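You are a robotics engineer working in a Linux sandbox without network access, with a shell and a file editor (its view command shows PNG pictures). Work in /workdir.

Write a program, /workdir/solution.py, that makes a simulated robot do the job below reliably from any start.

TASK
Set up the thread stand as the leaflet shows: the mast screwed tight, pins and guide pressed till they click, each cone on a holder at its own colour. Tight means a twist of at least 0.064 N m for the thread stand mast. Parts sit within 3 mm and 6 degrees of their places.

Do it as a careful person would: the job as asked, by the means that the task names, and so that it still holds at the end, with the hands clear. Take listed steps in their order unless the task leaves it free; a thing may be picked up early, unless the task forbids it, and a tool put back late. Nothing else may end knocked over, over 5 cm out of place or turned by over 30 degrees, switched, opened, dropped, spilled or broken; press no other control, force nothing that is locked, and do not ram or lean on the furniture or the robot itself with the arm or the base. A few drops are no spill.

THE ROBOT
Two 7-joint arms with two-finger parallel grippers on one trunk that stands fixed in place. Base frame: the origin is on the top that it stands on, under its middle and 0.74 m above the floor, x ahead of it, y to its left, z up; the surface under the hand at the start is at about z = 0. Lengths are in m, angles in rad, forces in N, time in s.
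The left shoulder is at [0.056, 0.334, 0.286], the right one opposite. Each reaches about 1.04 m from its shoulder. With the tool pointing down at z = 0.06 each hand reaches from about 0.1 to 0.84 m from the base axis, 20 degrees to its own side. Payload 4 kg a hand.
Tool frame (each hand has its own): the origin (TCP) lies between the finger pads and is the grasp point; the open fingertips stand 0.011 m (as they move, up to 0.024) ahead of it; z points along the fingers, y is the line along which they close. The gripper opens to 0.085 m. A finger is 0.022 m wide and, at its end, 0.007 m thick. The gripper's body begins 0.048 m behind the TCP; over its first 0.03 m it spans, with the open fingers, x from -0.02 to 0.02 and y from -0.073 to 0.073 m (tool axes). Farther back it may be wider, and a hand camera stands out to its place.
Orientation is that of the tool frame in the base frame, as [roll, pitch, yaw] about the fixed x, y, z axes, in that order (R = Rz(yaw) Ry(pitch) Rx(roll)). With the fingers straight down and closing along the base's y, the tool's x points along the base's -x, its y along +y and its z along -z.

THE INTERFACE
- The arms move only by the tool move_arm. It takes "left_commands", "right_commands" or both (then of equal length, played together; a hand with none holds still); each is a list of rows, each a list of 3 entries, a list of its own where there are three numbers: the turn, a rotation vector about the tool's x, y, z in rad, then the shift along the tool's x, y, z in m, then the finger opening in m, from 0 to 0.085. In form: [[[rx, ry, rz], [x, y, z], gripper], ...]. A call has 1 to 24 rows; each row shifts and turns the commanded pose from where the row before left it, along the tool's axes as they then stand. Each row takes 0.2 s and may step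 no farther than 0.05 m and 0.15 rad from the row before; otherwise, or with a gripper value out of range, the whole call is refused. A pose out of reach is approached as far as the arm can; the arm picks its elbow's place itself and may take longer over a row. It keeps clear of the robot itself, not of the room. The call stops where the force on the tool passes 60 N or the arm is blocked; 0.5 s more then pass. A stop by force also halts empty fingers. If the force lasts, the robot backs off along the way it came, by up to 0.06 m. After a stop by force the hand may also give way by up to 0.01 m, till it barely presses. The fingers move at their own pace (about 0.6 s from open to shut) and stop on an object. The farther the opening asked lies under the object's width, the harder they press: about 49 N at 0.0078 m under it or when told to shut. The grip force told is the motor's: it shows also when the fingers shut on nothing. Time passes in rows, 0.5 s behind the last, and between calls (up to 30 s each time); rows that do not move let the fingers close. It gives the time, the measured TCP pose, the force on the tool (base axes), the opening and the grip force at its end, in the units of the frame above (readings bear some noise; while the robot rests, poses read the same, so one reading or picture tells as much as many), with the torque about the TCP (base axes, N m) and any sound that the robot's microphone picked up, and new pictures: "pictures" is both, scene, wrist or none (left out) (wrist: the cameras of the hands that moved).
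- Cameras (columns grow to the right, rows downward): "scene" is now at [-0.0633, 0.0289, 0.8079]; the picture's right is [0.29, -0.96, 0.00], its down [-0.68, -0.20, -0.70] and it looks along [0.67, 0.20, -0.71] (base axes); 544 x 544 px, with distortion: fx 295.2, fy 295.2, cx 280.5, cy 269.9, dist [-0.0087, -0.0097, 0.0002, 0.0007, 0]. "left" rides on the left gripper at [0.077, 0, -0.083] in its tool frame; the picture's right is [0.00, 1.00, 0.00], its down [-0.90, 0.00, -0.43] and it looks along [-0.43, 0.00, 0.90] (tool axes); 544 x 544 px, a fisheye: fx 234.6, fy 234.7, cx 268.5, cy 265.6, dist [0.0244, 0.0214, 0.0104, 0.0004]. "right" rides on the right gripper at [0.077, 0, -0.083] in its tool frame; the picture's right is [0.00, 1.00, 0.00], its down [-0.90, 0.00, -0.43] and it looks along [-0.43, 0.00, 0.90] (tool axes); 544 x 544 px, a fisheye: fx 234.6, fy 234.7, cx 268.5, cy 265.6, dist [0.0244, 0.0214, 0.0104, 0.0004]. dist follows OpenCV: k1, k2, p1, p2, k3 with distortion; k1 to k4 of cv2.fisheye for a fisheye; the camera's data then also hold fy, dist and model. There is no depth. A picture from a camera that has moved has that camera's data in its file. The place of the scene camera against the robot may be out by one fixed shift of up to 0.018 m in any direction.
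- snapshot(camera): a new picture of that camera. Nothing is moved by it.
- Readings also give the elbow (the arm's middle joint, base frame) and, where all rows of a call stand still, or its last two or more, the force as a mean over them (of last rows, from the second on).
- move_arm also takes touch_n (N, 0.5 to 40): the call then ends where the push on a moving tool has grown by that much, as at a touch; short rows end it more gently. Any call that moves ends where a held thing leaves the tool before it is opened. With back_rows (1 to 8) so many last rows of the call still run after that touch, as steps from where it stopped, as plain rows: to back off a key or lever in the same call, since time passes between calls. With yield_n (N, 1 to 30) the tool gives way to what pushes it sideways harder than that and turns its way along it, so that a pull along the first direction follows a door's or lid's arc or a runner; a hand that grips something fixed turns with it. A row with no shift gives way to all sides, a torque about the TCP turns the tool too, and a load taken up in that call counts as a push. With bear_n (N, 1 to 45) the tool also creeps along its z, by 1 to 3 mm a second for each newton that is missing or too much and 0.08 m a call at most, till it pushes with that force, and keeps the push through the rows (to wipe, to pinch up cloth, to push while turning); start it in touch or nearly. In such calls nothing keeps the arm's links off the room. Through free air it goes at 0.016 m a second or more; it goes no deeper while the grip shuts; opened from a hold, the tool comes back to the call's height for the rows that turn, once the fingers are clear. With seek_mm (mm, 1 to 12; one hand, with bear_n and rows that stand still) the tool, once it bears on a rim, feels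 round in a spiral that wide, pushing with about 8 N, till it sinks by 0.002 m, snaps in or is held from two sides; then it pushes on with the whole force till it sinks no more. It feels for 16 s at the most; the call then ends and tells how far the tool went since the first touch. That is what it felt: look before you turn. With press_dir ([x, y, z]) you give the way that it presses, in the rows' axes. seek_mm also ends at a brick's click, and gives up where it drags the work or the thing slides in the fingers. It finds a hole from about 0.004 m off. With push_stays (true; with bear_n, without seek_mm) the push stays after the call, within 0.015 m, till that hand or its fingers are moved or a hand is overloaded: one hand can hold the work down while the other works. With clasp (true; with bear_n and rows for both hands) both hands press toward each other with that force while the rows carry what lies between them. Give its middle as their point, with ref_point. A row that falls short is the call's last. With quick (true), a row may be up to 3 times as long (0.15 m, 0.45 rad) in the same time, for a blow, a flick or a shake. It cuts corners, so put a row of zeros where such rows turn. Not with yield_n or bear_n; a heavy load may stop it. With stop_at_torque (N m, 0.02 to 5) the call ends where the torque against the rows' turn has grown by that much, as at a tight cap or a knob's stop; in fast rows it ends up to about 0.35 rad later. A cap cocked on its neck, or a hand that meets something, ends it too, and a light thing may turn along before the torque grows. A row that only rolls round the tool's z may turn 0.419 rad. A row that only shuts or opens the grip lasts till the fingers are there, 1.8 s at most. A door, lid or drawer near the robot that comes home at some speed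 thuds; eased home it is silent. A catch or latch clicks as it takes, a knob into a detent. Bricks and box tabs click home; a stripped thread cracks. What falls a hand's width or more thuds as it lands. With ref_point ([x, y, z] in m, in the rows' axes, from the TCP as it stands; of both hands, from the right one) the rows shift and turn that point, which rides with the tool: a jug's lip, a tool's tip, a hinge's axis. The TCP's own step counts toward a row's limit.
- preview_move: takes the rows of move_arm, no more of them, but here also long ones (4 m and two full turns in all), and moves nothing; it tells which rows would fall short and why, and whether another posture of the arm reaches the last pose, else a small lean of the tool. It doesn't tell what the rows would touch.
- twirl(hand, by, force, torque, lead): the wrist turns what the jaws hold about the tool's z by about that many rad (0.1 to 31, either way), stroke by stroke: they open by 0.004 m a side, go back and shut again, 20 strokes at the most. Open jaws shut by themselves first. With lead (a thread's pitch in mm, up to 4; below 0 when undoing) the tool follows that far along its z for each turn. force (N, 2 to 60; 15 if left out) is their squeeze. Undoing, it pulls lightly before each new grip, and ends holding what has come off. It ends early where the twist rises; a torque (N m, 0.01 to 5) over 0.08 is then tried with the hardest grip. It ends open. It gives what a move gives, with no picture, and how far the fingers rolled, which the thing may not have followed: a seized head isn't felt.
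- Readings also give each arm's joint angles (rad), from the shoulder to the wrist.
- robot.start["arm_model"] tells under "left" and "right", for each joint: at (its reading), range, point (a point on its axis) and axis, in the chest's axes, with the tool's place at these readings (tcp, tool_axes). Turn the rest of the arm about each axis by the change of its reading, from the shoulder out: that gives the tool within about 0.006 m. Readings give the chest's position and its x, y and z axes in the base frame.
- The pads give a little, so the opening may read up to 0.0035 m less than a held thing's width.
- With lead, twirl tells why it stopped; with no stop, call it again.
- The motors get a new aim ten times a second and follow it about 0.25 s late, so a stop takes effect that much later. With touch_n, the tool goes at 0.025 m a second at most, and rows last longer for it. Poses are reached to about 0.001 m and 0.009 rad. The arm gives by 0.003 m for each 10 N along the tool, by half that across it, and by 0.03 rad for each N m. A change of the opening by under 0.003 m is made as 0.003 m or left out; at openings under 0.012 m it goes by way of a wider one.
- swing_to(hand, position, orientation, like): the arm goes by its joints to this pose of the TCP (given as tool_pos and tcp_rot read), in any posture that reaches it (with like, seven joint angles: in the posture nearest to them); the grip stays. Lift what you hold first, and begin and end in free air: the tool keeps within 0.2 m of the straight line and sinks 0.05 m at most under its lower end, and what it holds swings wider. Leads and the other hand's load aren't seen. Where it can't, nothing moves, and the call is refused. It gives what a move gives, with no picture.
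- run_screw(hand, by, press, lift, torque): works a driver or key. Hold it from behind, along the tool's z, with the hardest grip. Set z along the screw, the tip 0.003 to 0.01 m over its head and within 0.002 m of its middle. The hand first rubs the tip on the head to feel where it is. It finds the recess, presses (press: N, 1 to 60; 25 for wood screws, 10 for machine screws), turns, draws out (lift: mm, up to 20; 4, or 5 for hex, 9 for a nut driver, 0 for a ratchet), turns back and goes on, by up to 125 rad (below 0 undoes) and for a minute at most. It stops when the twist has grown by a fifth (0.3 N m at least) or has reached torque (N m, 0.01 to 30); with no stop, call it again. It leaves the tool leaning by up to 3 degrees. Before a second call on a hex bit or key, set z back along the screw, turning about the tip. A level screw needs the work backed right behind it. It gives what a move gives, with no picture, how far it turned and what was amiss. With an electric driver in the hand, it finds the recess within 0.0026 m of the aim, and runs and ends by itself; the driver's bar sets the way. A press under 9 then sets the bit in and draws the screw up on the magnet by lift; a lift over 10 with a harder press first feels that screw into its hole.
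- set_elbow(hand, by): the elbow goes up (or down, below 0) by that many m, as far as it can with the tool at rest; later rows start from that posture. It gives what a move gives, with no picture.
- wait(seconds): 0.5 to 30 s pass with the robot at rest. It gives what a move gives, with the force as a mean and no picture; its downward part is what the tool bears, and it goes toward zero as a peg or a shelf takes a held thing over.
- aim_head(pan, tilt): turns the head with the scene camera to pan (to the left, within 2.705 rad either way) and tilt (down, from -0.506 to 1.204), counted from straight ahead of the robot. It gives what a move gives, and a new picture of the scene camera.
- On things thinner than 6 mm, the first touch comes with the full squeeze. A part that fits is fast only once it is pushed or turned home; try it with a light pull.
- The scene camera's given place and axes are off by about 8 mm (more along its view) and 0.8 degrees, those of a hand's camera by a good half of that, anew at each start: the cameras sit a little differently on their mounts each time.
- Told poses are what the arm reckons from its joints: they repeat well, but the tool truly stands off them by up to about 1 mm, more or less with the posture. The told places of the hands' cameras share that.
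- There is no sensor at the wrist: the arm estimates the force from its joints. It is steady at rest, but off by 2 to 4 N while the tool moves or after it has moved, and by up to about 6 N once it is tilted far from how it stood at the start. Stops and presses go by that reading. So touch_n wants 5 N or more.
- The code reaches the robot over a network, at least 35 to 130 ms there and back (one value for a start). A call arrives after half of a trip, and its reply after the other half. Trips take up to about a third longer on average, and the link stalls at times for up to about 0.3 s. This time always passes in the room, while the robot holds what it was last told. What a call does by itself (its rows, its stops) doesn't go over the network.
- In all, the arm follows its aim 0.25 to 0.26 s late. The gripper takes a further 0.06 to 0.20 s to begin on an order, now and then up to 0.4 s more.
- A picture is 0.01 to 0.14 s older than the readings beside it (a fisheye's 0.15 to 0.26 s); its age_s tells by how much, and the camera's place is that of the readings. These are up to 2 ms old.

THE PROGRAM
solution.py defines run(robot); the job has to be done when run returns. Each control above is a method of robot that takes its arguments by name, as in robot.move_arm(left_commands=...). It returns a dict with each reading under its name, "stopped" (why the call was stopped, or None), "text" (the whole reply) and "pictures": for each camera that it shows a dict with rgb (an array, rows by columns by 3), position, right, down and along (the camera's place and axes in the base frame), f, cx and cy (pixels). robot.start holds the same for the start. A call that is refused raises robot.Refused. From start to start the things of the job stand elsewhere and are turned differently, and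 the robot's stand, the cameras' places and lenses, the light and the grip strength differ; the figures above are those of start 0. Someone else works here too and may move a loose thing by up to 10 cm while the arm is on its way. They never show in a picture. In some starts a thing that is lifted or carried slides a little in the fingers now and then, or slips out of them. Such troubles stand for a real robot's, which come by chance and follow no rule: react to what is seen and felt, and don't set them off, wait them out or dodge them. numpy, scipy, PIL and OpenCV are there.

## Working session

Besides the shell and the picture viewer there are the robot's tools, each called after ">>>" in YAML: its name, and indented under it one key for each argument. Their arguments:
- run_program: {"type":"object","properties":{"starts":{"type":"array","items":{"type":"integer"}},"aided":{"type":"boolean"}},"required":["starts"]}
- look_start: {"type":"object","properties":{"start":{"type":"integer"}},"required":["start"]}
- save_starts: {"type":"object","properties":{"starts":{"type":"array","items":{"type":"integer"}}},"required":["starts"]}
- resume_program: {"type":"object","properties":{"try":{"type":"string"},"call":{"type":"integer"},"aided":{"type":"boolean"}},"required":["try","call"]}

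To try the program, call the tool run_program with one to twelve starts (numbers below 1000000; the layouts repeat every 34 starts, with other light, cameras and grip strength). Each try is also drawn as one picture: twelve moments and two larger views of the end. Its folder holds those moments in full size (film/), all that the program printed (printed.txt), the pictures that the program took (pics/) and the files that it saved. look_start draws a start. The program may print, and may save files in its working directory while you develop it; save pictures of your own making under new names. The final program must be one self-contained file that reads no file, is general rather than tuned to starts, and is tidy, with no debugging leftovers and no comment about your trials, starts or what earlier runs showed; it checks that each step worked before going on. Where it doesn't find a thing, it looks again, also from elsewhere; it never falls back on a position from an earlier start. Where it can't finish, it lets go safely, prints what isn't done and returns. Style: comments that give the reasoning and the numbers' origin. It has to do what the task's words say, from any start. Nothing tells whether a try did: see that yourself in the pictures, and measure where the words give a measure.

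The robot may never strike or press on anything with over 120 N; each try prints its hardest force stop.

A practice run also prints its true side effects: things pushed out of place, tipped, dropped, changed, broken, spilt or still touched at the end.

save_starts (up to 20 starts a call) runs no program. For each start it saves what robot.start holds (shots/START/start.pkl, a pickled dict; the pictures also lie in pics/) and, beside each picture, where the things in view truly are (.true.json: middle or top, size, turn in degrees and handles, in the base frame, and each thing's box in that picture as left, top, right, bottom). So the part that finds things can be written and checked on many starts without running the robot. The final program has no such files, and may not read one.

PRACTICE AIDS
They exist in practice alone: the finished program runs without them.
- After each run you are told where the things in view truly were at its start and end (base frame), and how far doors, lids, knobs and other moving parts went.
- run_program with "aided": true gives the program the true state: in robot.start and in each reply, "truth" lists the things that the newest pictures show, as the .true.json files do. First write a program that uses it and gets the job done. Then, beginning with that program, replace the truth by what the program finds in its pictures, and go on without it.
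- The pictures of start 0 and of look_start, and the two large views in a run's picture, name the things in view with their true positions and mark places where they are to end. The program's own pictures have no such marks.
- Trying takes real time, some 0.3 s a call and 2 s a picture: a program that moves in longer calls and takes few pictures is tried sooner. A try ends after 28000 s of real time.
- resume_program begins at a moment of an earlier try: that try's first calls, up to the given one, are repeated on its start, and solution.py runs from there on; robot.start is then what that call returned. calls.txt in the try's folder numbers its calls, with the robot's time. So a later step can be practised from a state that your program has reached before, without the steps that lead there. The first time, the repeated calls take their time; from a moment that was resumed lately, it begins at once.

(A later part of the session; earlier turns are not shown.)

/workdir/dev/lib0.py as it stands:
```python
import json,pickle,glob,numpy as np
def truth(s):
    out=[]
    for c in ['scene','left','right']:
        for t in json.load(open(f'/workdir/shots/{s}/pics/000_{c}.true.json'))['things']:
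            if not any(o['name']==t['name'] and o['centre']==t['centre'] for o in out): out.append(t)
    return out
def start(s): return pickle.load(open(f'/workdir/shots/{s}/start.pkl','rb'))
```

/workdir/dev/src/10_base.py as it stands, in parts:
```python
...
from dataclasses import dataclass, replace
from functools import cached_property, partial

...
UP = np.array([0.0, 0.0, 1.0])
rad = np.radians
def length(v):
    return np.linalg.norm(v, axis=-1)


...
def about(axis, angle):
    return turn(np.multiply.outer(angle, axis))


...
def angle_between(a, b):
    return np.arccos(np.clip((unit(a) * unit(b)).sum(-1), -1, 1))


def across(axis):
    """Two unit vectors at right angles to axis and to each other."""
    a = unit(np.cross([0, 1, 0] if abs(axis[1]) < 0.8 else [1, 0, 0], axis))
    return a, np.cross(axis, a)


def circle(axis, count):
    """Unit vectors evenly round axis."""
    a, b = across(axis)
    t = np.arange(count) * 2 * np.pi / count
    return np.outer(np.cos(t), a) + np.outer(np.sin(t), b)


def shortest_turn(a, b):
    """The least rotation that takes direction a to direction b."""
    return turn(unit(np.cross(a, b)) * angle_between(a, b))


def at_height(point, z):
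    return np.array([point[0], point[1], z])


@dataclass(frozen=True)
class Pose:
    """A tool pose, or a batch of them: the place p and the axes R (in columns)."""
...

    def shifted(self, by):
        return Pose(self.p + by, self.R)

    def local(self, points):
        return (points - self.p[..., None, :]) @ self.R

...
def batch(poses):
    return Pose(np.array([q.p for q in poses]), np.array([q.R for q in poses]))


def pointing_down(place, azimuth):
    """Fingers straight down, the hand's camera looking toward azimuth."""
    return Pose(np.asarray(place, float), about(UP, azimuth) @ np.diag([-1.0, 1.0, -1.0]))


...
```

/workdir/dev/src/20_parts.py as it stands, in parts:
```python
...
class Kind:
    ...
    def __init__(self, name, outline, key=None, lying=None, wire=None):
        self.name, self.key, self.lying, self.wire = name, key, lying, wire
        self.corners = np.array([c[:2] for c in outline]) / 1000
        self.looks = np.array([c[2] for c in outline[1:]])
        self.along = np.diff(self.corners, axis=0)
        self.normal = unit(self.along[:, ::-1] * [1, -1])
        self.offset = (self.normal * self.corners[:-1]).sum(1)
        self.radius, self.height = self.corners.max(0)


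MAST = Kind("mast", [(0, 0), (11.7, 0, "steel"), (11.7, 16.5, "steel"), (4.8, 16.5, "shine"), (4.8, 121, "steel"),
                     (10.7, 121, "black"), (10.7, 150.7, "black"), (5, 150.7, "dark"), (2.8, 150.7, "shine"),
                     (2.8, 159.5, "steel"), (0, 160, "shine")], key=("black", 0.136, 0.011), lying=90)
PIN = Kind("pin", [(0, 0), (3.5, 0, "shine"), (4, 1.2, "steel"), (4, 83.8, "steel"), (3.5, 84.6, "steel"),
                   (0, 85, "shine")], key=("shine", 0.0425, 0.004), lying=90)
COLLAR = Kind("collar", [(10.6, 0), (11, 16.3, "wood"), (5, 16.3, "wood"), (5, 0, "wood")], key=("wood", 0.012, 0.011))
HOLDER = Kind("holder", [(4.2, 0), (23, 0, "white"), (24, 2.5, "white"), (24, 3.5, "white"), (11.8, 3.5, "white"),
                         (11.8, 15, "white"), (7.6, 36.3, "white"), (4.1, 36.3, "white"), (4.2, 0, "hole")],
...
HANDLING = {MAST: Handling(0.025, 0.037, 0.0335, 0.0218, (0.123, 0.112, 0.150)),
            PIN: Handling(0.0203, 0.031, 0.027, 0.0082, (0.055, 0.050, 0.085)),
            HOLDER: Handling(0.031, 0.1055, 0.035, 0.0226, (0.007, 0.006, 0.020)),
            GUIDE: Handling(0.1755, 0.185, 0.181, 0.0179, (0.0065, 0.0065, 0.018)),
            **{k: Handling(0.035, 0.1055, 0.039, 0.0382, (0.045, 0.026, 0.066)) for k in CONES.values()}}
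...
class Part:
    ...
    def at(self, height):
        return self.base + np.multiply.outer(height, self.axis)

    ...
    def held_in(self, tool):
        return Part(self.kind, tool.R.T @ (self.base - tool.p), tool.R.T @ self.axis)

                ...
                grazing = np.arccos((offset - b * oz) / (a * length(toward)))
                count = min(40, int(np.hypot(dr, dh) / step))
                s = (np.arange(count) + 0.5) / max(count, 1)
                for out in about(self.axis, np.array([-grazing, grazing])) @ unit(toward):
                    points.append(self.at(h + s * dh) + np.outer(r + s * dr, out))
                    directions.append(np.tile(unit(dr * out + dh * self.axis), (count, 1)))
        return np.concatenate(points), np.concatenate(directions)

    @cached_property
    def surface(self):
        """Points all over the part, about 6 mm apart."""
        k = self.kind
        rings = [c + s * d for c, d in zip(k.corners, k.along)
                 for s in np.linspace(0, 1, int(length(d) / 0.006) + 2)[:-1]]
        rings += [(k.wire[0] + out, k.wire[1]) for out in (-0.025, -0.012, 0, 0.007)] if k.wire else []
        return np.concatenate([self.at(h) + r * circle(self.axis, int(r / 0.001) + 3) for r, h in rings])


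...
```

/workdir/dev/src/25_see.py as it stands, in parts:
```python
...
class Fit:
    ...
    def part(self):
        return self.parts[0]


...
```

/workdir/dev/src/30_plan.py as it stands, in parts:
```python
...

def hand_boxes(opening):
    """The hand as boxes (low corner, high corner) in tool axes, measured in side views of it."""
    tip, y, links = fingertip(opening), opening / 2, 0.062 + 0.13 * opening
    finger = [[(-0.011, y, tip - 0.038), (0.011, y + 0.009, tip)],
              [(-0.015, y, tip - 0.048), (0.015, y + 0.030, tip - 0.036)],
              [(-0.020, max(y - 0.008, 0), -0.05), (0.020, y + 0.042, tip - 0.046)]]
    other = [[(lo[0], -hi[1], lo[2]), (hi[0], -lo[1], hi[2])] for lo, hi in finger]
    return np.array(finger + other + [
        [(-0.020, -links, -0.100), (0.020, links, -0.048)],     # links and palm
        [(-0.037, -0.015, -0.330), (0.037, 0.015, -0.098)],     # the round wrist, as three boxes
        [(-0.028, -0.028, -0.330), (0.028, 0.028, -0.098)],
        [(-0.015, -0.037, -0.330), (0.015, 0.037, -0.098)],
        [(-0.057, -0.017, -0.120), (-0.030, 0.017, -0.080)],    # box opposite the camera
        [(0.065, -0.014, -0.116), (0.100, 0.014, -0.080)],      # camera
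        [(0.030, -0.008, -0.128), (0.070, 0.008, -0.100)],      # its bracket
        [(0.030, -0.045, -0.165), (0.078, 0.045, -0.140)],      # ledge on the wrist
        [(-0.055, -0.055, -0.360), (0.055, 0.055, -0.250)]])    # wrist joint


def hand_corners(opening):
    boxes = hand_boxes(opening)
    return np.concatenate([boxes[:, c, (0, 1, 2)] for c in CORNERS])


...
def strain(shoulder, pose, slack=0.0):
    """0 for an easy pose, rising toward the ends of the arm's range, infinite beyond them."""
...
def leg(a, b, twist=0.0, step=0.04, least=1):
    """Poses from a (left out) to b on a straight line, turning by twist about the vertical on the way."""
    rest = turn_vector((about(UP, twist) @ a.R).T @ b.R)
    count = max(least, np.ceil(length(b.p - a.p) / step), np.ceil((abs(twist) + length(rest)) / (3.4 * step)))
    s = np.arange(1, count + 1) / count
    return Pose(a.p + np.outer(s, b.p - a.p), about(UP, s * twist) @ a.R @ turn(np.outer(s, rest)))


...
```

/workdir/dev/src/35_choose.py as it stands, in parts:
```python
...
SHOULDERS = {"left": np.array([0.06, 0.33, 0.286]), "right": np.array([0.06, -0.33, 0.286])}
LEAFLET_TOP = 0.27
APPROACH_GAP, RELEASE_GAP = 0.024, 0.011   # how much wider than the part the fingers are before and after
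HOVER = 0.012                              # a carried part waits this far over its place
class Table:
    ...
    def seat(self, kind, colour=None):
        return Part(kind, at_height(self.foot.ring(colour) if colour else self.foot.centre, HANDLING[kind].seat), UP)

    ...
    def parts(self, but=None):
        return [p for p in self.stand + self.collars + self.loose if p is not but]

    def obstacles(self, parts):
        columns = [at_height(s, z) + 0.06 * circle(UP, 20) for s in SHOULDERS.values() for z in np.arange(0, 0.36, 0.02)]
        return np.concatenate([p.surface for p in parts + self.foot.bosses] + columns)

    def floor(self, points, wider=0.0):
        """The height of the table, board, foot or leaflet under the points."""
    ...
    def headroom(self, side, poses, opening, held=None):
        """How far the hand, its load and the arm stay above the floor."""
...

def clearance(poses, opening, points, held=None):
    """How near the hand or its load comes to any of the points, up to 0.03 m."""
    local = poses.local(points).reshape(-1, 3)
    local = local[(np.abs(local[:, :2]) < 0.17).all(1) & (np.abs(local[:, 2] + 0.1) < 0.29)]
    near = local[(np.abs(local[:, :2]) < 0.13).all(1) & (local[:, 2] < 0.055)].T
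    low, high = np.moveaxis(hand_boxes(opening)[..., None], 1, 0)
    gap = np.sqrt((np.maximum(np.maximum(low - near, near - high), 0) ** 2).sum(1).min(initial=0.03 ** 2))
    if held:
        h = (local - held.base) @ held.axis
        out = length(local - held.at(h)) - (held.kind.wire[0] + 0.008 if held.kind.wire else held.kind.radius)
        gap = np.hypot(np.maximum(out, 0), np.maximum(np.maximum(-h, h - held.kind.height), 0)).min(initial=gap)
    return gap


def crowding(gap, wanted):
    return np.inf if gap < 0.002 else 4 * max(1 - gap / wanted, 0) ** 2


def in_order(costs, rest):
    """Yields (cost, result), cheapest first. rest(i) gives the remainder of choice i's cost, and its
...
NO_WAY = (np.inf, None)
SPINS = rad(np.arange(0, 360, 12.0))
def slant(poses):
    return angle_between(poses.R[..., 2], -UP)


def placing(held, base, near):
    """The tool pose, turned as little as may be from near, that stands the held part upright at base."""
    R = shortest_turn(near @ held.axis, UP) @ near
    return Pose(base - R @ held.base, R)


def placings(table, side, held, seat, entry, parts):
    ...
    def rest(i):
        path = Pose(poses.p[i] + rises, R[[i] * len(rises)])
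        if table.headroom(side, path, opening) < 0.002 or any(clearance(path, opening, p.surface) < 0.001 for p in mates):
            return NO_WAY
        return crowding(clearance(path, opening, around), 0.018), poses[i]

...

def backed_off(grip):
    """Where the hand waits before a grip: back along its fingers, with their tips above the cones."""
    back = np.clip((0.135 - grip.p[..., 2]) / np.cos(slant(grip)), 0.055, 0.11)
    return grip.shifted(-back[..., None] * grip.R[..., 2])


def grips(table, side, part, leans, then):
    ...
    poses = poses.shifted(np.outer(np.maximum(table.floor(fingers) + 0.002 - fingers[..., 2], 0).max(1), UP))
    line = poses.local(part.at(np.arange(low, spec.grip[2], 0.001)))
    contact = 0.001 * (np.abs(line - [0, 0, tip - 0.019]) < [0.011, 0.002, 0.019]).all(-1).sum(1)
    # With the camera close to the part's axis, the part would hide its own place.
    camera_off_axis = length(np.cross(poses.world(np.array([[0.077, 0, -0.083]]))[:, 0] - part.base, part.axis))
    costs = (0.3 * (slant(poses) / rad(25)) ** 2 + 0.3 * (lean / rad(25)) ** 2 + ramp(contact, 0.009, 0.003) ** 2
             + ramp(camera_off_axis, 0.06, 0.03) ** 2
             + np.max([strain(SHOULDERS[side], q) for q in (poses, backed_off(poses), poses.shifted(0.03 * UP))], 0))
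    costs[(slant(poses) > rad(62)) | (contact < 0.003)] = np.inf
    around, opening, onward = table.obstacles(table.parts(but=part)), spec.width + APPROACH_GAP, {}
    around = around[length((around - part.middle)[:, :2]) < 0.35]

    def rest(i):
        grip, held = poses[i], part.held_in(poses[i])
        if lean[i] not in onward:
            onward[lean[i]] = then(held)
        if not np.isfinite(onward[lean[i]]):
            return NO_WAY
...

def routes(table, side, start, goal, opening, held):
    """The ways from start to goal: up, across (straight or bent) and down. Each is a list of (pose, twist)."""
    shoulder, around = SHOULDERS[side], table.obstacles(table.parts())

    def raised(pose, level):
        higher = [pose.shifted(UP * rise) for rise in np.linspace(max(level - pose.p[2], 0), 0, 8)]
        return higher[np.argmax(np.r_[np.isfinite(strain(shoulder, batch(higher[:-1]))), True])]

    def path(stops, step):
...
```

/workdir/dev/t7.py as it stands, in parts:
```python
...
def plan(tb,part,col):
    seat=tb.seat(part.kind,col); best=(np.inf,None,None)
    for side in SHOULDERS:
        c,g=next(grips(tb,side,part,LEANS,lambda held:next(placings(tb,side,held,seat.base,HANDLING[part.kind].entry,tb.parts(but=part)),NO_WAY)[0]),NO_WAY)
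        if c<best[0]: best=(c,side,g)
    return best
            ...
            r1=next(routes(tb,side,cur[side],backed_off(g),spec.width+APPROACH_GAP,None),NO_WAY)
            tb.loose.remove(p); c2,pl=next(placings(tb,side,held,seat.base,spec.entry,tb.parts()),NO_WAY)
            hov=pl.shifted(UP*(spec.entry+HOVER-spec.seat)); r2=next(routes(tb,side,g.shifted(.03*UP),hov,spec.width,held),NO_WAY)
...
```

```bash
cd /workdir/dev; python - <<'E'
s=open('src/35_choose.py').read()
s=s.replace('around), 0.018)','around), 0.012)')
s=s.replace('''        columns = [at_height(s, z) + 0.06 * circle(UP, 20) for s in SHOULDERS.values() for z in np.arange(0, 0.36, 0.02)]
        return np.concatenate([p.surface for p in parts + self.foot.bosses] + columns)''','''        points = np.concatenate([p.surface for p in parts + self.foot.bosses] + ARM_BASES)
        return points[points[:, 2] > self.floor(points) + 0.002]''')
s=s.replace('LEAFLET_TOP = 0.27\n','ARM_BASES = [at_height(s, z) + 0.06 * circle(UP, 20) for s in SHOULDERS.values() for z in np.arange(0, 0.36, 0.02)]\nLEAFLET_TOP = 0.27\n')
open('src/35_choose.py','w').write(s)
s=open('src/30_plan.py').read()
s=s.replace('def hand_boxes','@cache\ndef hand_boxes').replace('def hand_corners','@cache\ndef hand_corners'); open('src/30_plan.py','w').write(s)
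s=open('src/10_base.py').read().replace('import cached_property','import cache, cached_property'); open('src/10_base.py','w').write(s)
E
sed -i 's/60,68\])/60,68,75,83,90,100,110])/' t7.py
python -m cProfile -s tottime t7.py 2 5 12 21 | grep -v -E '^  (pin|mast|guide)' | head -48 | cut -c1-150
```

```text
start 2 11
  holder      red    left  cost 0.30 place 0.12 slant  8/ 8 q7 -2.6/-1.9 routes 0.9 0.4  12.3s 0.4s
  holder      blue   right cost 0.18 place 0.12 slant  8/ 8 q7 -0.9/2.0 routes 1.0 1.0  6.7s 1.1s
  holder      yellow right cost 0.23 place 0.17 slant  8/ 8 q7 -0.7/-2.6 routes 1.0 1.5  1.9s 0.9s
  red cone    red    left  cost 0.00 place 0.00 slant  0/ 0 q7 -0.7/-2.0 routes 0.4 0.4  1.0s 0.3s
  blue cone   blue   right cost 0.00 place 0.00 slant  0/ 0 q7 -0.1/1.6 routes 0.5 0.5  0.8s 0.3s
  NO WAY yellow cone
start 5 11
  holder      red    right cost 0.18 place 0.12 slant  8/ 8 q7 1.0/-2.2 routes 1.8 1.4  10.9s 1.0s
  holder      blue   right cost 0.18 place 0.12 slant  8/ 8 q7 -0.7/1.9 routes 0.6 0.9  4.7s 1.3s
  holder      yellow left  cost 0.19 place 0.13 slant  8/ 8 q7 -2.1/1.3 routes 0.4 0.6  1.2s 0.5s
  red cone    red    right cost 0.00 place 0.00 slant  0/ 0 q7 -0.1/-0.8 routes 0.8 0.4  1.8s 0.4s
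  blue cone   blue   right cost 0.00 place 0.00 slant  0/ 0 q7 -0.6/1.5 routes 0.3 0.5  1.3s 0.3s
  NO WAY yellow cone
start 12 11
  holder      red    left  cost 0.19 place 0.13 slant  8/ 8 q7 -2.2/-0.2 routes 0.5 0.5  13.9s 0.4s
  holder      yellow right cost 0.19 place 0.13 slant  8/ 8 q7 2.3/1.9 routes 1.0 0.7  6.6s 0.8s
  holder      blue   left  cost 0.19 place 0.13 slant  8/ 8 q7 0.6/-0.9 routes 0.5 0.4  1.5s 0.5s
  blue cone   blue   right cost 0.02 place 0.02 slant  0/ 0 q7 -0.5/2.1 routes 0.5 0.6  1.3s 0.4s
  red cone    red    left  cost 0.00 place 0.00 slant  0/ 0 q7 -1.9/-0.4 routes 0.4 0.4  1.0s 0.4s
  NO WAY yellow cone
start 21 11
  holder      blue   left  cost 0.24 place 0.12 slant  8/ 8 q7 -2.5/2.1 routes 0.4 0.9  12.2s 0.4s
  holder      red    left  cost 0.18 place 0.12 slant  8/ 8 q7 -2.2/-2.0 routes 0.7 0.3  5.7s 0.4s
  holder      yellow right cost 0.19 place 0.13 slant  8/ 8 q7 -0.9/-1.4 routes 1.6 1.2  2.1s 0.9s
  red cone    red    left  cost 0.00 place 0.00 slant  0/ 0 q7 0.7/-0.6 routes 0.5 0.3  1.1s 0.3s
  blue cone   blue   right cost 0.00 place 0.00 slant  0/ 0 q7 -0.1/1.9 routes 0.5 0.5  1.0s 0.4s
  NO WAY yellow cone
         48320243 function calls (48279161 primitive calls) in 131.456 seconds

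   Ordered by: internal time

   ncalls  tottime  percall  cumtime  percall filename:lineno(function)
   995313   39.208    0.000   39.208    0.000 {method 'reduce' of 'numpy.ufunc' objects}
    38068   33.774    0.001   74.733    0.002 35_choose.py:57(clearance)
   333734    4.744    0.000   15.559    0.000 numeric.py:1556(cross)
    38356    4.542    0.000    4.542    0.000 10_base.py:83(local)
  2180240    4.443    0.000    6.954    0.000 numeric.py:1420(normalize_axis_tuple)
  1090120    2.982    0.000   11.245    0.000 numeric.py:1482(moveaxis)
   493014    2.770    0.000    5.440    0.000 _linalg.py:2623(norm)
    50850    2.617    0.000    9.908    0.000 35_choose.py:34(floor)
    33049    2.119    0.000    6.452    0.000 30_plan.py:43(posture)
   164697    1.834    0.000    1.834    0.000 10_base.py:26(turn)
   109369    1.517    0.000    2.526    0.000 function_base.py:26(linspace)
   165845    1.483    0.000   20.827    0.000 10_base.py:52(circle)
   421117    1.382    0.000    1.711    0.000 numeric.py:910(outer)
     8808    1.326    0.000   23.825    0.003 20_parts.py:123(surface)
   101704    1.180    0.000    1.963    0.000 25_see.py:309(local)
```

```bash
cd /workdir/dev; python - <<'E'
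s=open('src/20_parts.py').read()
a=s.index('    @cached_property\n    def surface'); b=s.index('@dataclass(frozen=True)\nclass Foot')
s=s[:a]+'''    @cached_property
    def surface(self):
        return self.base + self.kind.surface @ [*across(self.axis), self.axis]


'''+s[b:]
s=s.replace('''        self.radius, self.height = self.corners.max(0)
''','''        self.radius, self.height = self.corners.max(0)
        rings = [c + s * d for c, d in zip(self.corners, self.along)
                 for s in np.linspace(0, 1, int(length(d) / 0.007) + 2)[:-1]]
        rings += [(wire[0] + out, wire[1]) for out in (-0.028, -0.014, 0, 0.008)] if wire else []
        self.surface = np.concatenate([h * UP + r * circle(UP, int(r / 0.001) + 3) for r, h in rings])

    def resting_height(self, tilt):
        """How high its middle is over what it rests on."""
        return ((self.corners - [0, self.height / 2]) @ [np.sin(tilt), -np.cos(tilt)]).max()
''')
open('src/20_parts.py','w').write(s)
s=open('src/35_choose.py').read()
a=s.index('def clearance'); b=s.index('def crowding')
s=s[:a]+'''def clearance(poses, opening, points, held=None):
    """How near the hand or its load comes to any of the points, up to 0.03 m."""
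    axes = np.moveaxis(poses.R, 2, 0)
    x, y, z = local = np.float32(axes @ points.T - (axes * poses.p).sum(2, keepdims=True)).reshape(3, -1)
    near = local[:, (np.abs(x) < np.where(z > -0.05, 0.05, 0.13)) & (np.abs(y) < 0.11) & (np.abs(z + 0.16) < 0.22)]
    low, high = np.float32(np.moveaxis(hand_boxes(opening)[..., None], 1, 0))
    gap = np.sqrt((np.maximum(np.maximum(low - near, near - high), 0) ** 2).sum(1).min(initial=0.03 ** 2))
    if held:
        near = local[:, x * x + y * y + z * z < 0.19 ** 2].T
        h = (near - held.base) @ held.axis
        out = length(near - held.at(h)) - (held.kind.wire[0] + 0.008 if held.kind.wire else held.kind.radius)
        gap = np.hypot(np.maximum(out, 0), np.maximum(np.maximum(-h, h - held.kind.height), 0)).min(initial=gap)
    return gap


'''+s[b:]
a=s.index('def placing('); b=s.index('def backed_off')
s=s[:a]+'''def placing(held, target, near):
    """The tool pose, turned as little as may be from the axes near, that puts the held part at target."""
    R = shortest_turn(near @ held.axis, target.axis) @ near
    return Pose(target.middle - R @ held.middle, R)


@dataclass(frozen=True)
class Place:
    """Where a part is to be put: its middle, its tilt, and from how far above it must come straight down."""
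    middle: np.ndarray
    tilt: float = 0.0
    depth: float = 0.0


def placings(table, side, held, place, parts):
    """The ways to lower a held part onto its place, among the parts, and to draw back from it."""
    lean = np.arctan2(held.axis[0], -held.axis[2])
    pitch = lean - np.copysign(place.tilt, lean)
    R = about(UP, SPINS) @ about([0, 1, 0], pitch) @ pointing_down(UP, 0).R
    poses = Pose(place.middle - R @ held.middle, R)
    rises = np.outer(np.linspace(0, max(place.depth, 0.03) + 0.025, 7), UP)
    costs = np.maximum(*(strain(SHOULDERS[side], poses.shifted(rises[i])) for i in (0, -1)))
    if place.tilt > rad(60):   # a lying part is easiest to take with its top toward the arm
        costs += 2 * angle_between(R @ held.axis, at_height(SHOULDERS[side] - place.middle, 0)) ** 2
    if not np.isfinite(costs).any():
        return iter(())
    mates = [p for p in parts if length((p.base - place.middle)[:2]) < 0.002]   # they pass between the fingers
    around = table.obstacles([p for p in parts if p not in mates])
    around = around[length((around - place.middle)[:, :2]) < 0.17 + 0.25 * np.sin(slant(poses[0]))]
    opening = HANDLING[held.kind].width + RELEASE_GAP

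    def rest(i):
        path = Pose(poses.p[i] + rises, R[[i] * len(rises)])
        cost = crowding(clearance(path, opening, around), 0.012)
        if np.isfinite(cost) and table.headroom(side, path[:1], opening) > 0.001 and all(
                clearance(path[:1], opening, p.surface) > 0.001 for p in mates):
            return cost, poses[i]
        return NO_WAY

    return in_order(costs, rest)


'''+s[b:]
a=s.index('    around, opening, onward = table.obstacles('); b=s.index('def routes')
s=s[:a]+'''    around, opening = table.obstacles(table.parts(but=part)), spec.width + APPROACH_GAP
    around = around[length((around - part.middle)[:, :2]) < 0.35]

    def room(i):
        grip = poses[i]
        path = batch([grip.shifted(0.03 * UP), *leg(backed_off(grip), grip, step=0.02)])
        cost = crowding(clearance(path, opening, around), 0.012)
        if np.isfinite(cost) and min(table.headroom(side, path, opening), clearance(path, opening, part.surface)) > 0.001:
            return cost, grip
        return NO_WAY

    by_lean = costs.reshape(len(leans), -1)

    def best_of_lean(k):
        cost, grip = next(in_order(by_lean[k], lambda i: room(k * len(SPINS) + i)), NO_WAY)
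        return (cost - by_lean[k].min() + then(part.held_in(grip)), grip) if grip else NO_WAY

    return in_order(by_lean.min(1), best_of_lean)


'''+s[b:]
s=s.replace('''        costs[(slant''','''        costs[(slant''')
open('src/35_choose.py','w').write(s)
s=open('src/10_base.py').read()
s=s.replace('''    def shifted(self, by):''','''    def __bool__(self):
        return True

    def shifted(self, by):''')
open('src/10_base.py','w').write(s)
s=open('t7.py').read()
s=s.replace("held,seat.base,HANDLING[part.kind].entry,","held,Place(seat.middle,0,HANDLING[part.kind].entry-HANDLING[part.kind].seat),").replace("held,seat.base,spec.entry,","held,Place(seat.middle,0,spec.entry-spec.seat),")
open('t7.py','w').write(s)
E
python t7.py 2 10 15 | cut -c1-150
```

```text
start 2 11
  mast        None   right cost 0.49 place 0.00 slant 22/22 q7 2.5/-2.0 routes 0.9 1.9  0.0s 0.2s
  pin         blue   right cost 0.22 place 0.00 slant 15/15 q7 2.4/-1.0 routes 2.0 2.1  0.4s 0.4s
  pin         red    right cost 0.10 place 0.00 slant  8/ 8 q7 0.4/-0.9 routes 2.0 1.5  0.2s 0.4s
  pin         yellow left  cost 0.06 place 0.00 slant  8/ 8 q7 -2.2/-1.9 routes 0.5 0.2  0.0s 0.1s
  holder      red    left  cost 0.30 place 0.12 slant  8/ 8 q7 -2.6/-1.9 routes 0.2 0.4  2.1s 0.1s
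  holder      blue   right cost 0.18 place 0.12 slant  8/ 8 q7 -0.9/2.0 routes 1.0 1.0  1.1s 0.4s
  holder      yellow right cost 0.23 place 0.17 slant  8/ 8 q7 -0.7/-2.6 routes 1.0 1.5  0.3s 0.4s
  red cone    red    left  cost 0.00 place 0.00 slant  0/ 0 q7 -2.2/-2.0 routes 0.4 0.3  0.3s 0.1s
  blue cone   blue   right cost 0.00 place 0.00 slant  0/ 0 q7 -0.5/1.6 routes 0.5 0.5  0.3s 0.1s
  NO WAY yellow cone
  guide       None   right cost 0.00 place 0.00 slant  0/ 0 q7 -1.2/-2.5 routes 0.6 0.4  0.0s 0.1s
start 10 11
  mast        None   right cost 0.06 place 0.00 slant  8/ 8 q7 0.6/2.4 routes 0.9 0.8  0.0s 0.2s
  pin         blue   right cost 0.06 place 0.00 slant  8/ 8 q7 -0.5/2.4 routes 1.4 2.4  0.4s 0.3s
  pin         red    right cost 0.06 place 0.00 slant  8/ 8 q7 -2.3/-1.2 routes 2.4 1.0  0.2s 0.3s
  pin         yellow right cost 0.06 place 0.00 slant  8/ 8 q7 -2.4/1.0 routes 0.8 1.3  0.0s 0.4s
  holder      yellow left  cost 1.54 place 0.23 slant 26/45 q7 2.4/1.1 routes 0.8 0.3  2.2s 0.1s
  holder      red    left  cost 1.18 place 0.27 slant 21/38 q7 2.3/1.0 routes 0.3 0.3  1.0s 0.1s
  holder      blue   left  cost 0.32 place 0.26 slant  8/ 8 q7 -0.3/1.4 routes 0.7 0.5  0.3s 0.2s
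  yellow cone yellow left  cost 0.50 place 0.44 slant  8/ 8 q7 -1.6/-2.4 routes 0.7 0.5  0.3s 0.2s
  blue cone   blue   right cost 0.11 place 0.03 slant  8/ 8 q7 0.0/2.4 routes 1.8 2.8  0.2s 0.4s
  red cone    red    left  cost 0.00 place 0.00 slant  0/ 0 q7 -1.9/0.3 routes 0.5 0.6  0.1s 0.1s
  guide       None   right cost 0.00 place 0.00 slant  0/ 0 q7 -1.4/2.3 routes 0.5 0.6  0.0s 0.1s
start 15 11
  mast        None   left  cost 0.06 place 0.00 slant  8/ 8 q7 -0.3/2.4 routes 0.4 0.6  0.0s 0.1s
  pin         blue   left  cost 0.00 place 0.00 slant  0/ 0 q7 -2.1/-0.3 routes 0.8 0.6  0.6s 0.2s
  pin         red    left  cost 0.00 place 0.00 slant  0/ 0 q7 -2.1/-2.4 routes 0.5 0.2  0.2s 0.1s
  pin         yellow left  cost 0.00 place 0.00 slant  0/ 0 q7 -1.5/2.0 routes 0.2 0.7  0.0s 0.1s
  holder      blue   right cost 1.35 place 0.12 slant 15/15 q7 1.3/-2.3 routes 1.5 2.4  2.4s 0.3s
  holder      red    left  cost 1.03 place 0.15 slant 34/22 q7 0.6/-0.2 routes 0.4 0.4  0.9s 0.1s
  holder      yellow left  cost 0.32 place 0.13 slant  8/ 8 q7 -2.5/2.4 routes 0.6 0.9  0.5s 0.2s
  yellow cone yellow left  cost 1.99 place 0.00 slant 36/45 q7 -0.3/-0.5 routes 0.5 0.6  0.5s 0.1s
  red cone    red    left  cost 0.26 place 0.00 slant 15/15 q7 -0.0/0.4 routes 0.4 0.3  0.2s 0.1s
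  blue cone   blue   right cost 0.06 place 0.00 slant  8/ 8 q7 -0.4/1.1 routes 0.6 0.4  0.1s 0.1s
  guide       None   left  cost 0.00 place 0.00 slant  0/ 0 q7 -1.7/2.3 routes 0.4 0.8  0.0s 0.1s
```

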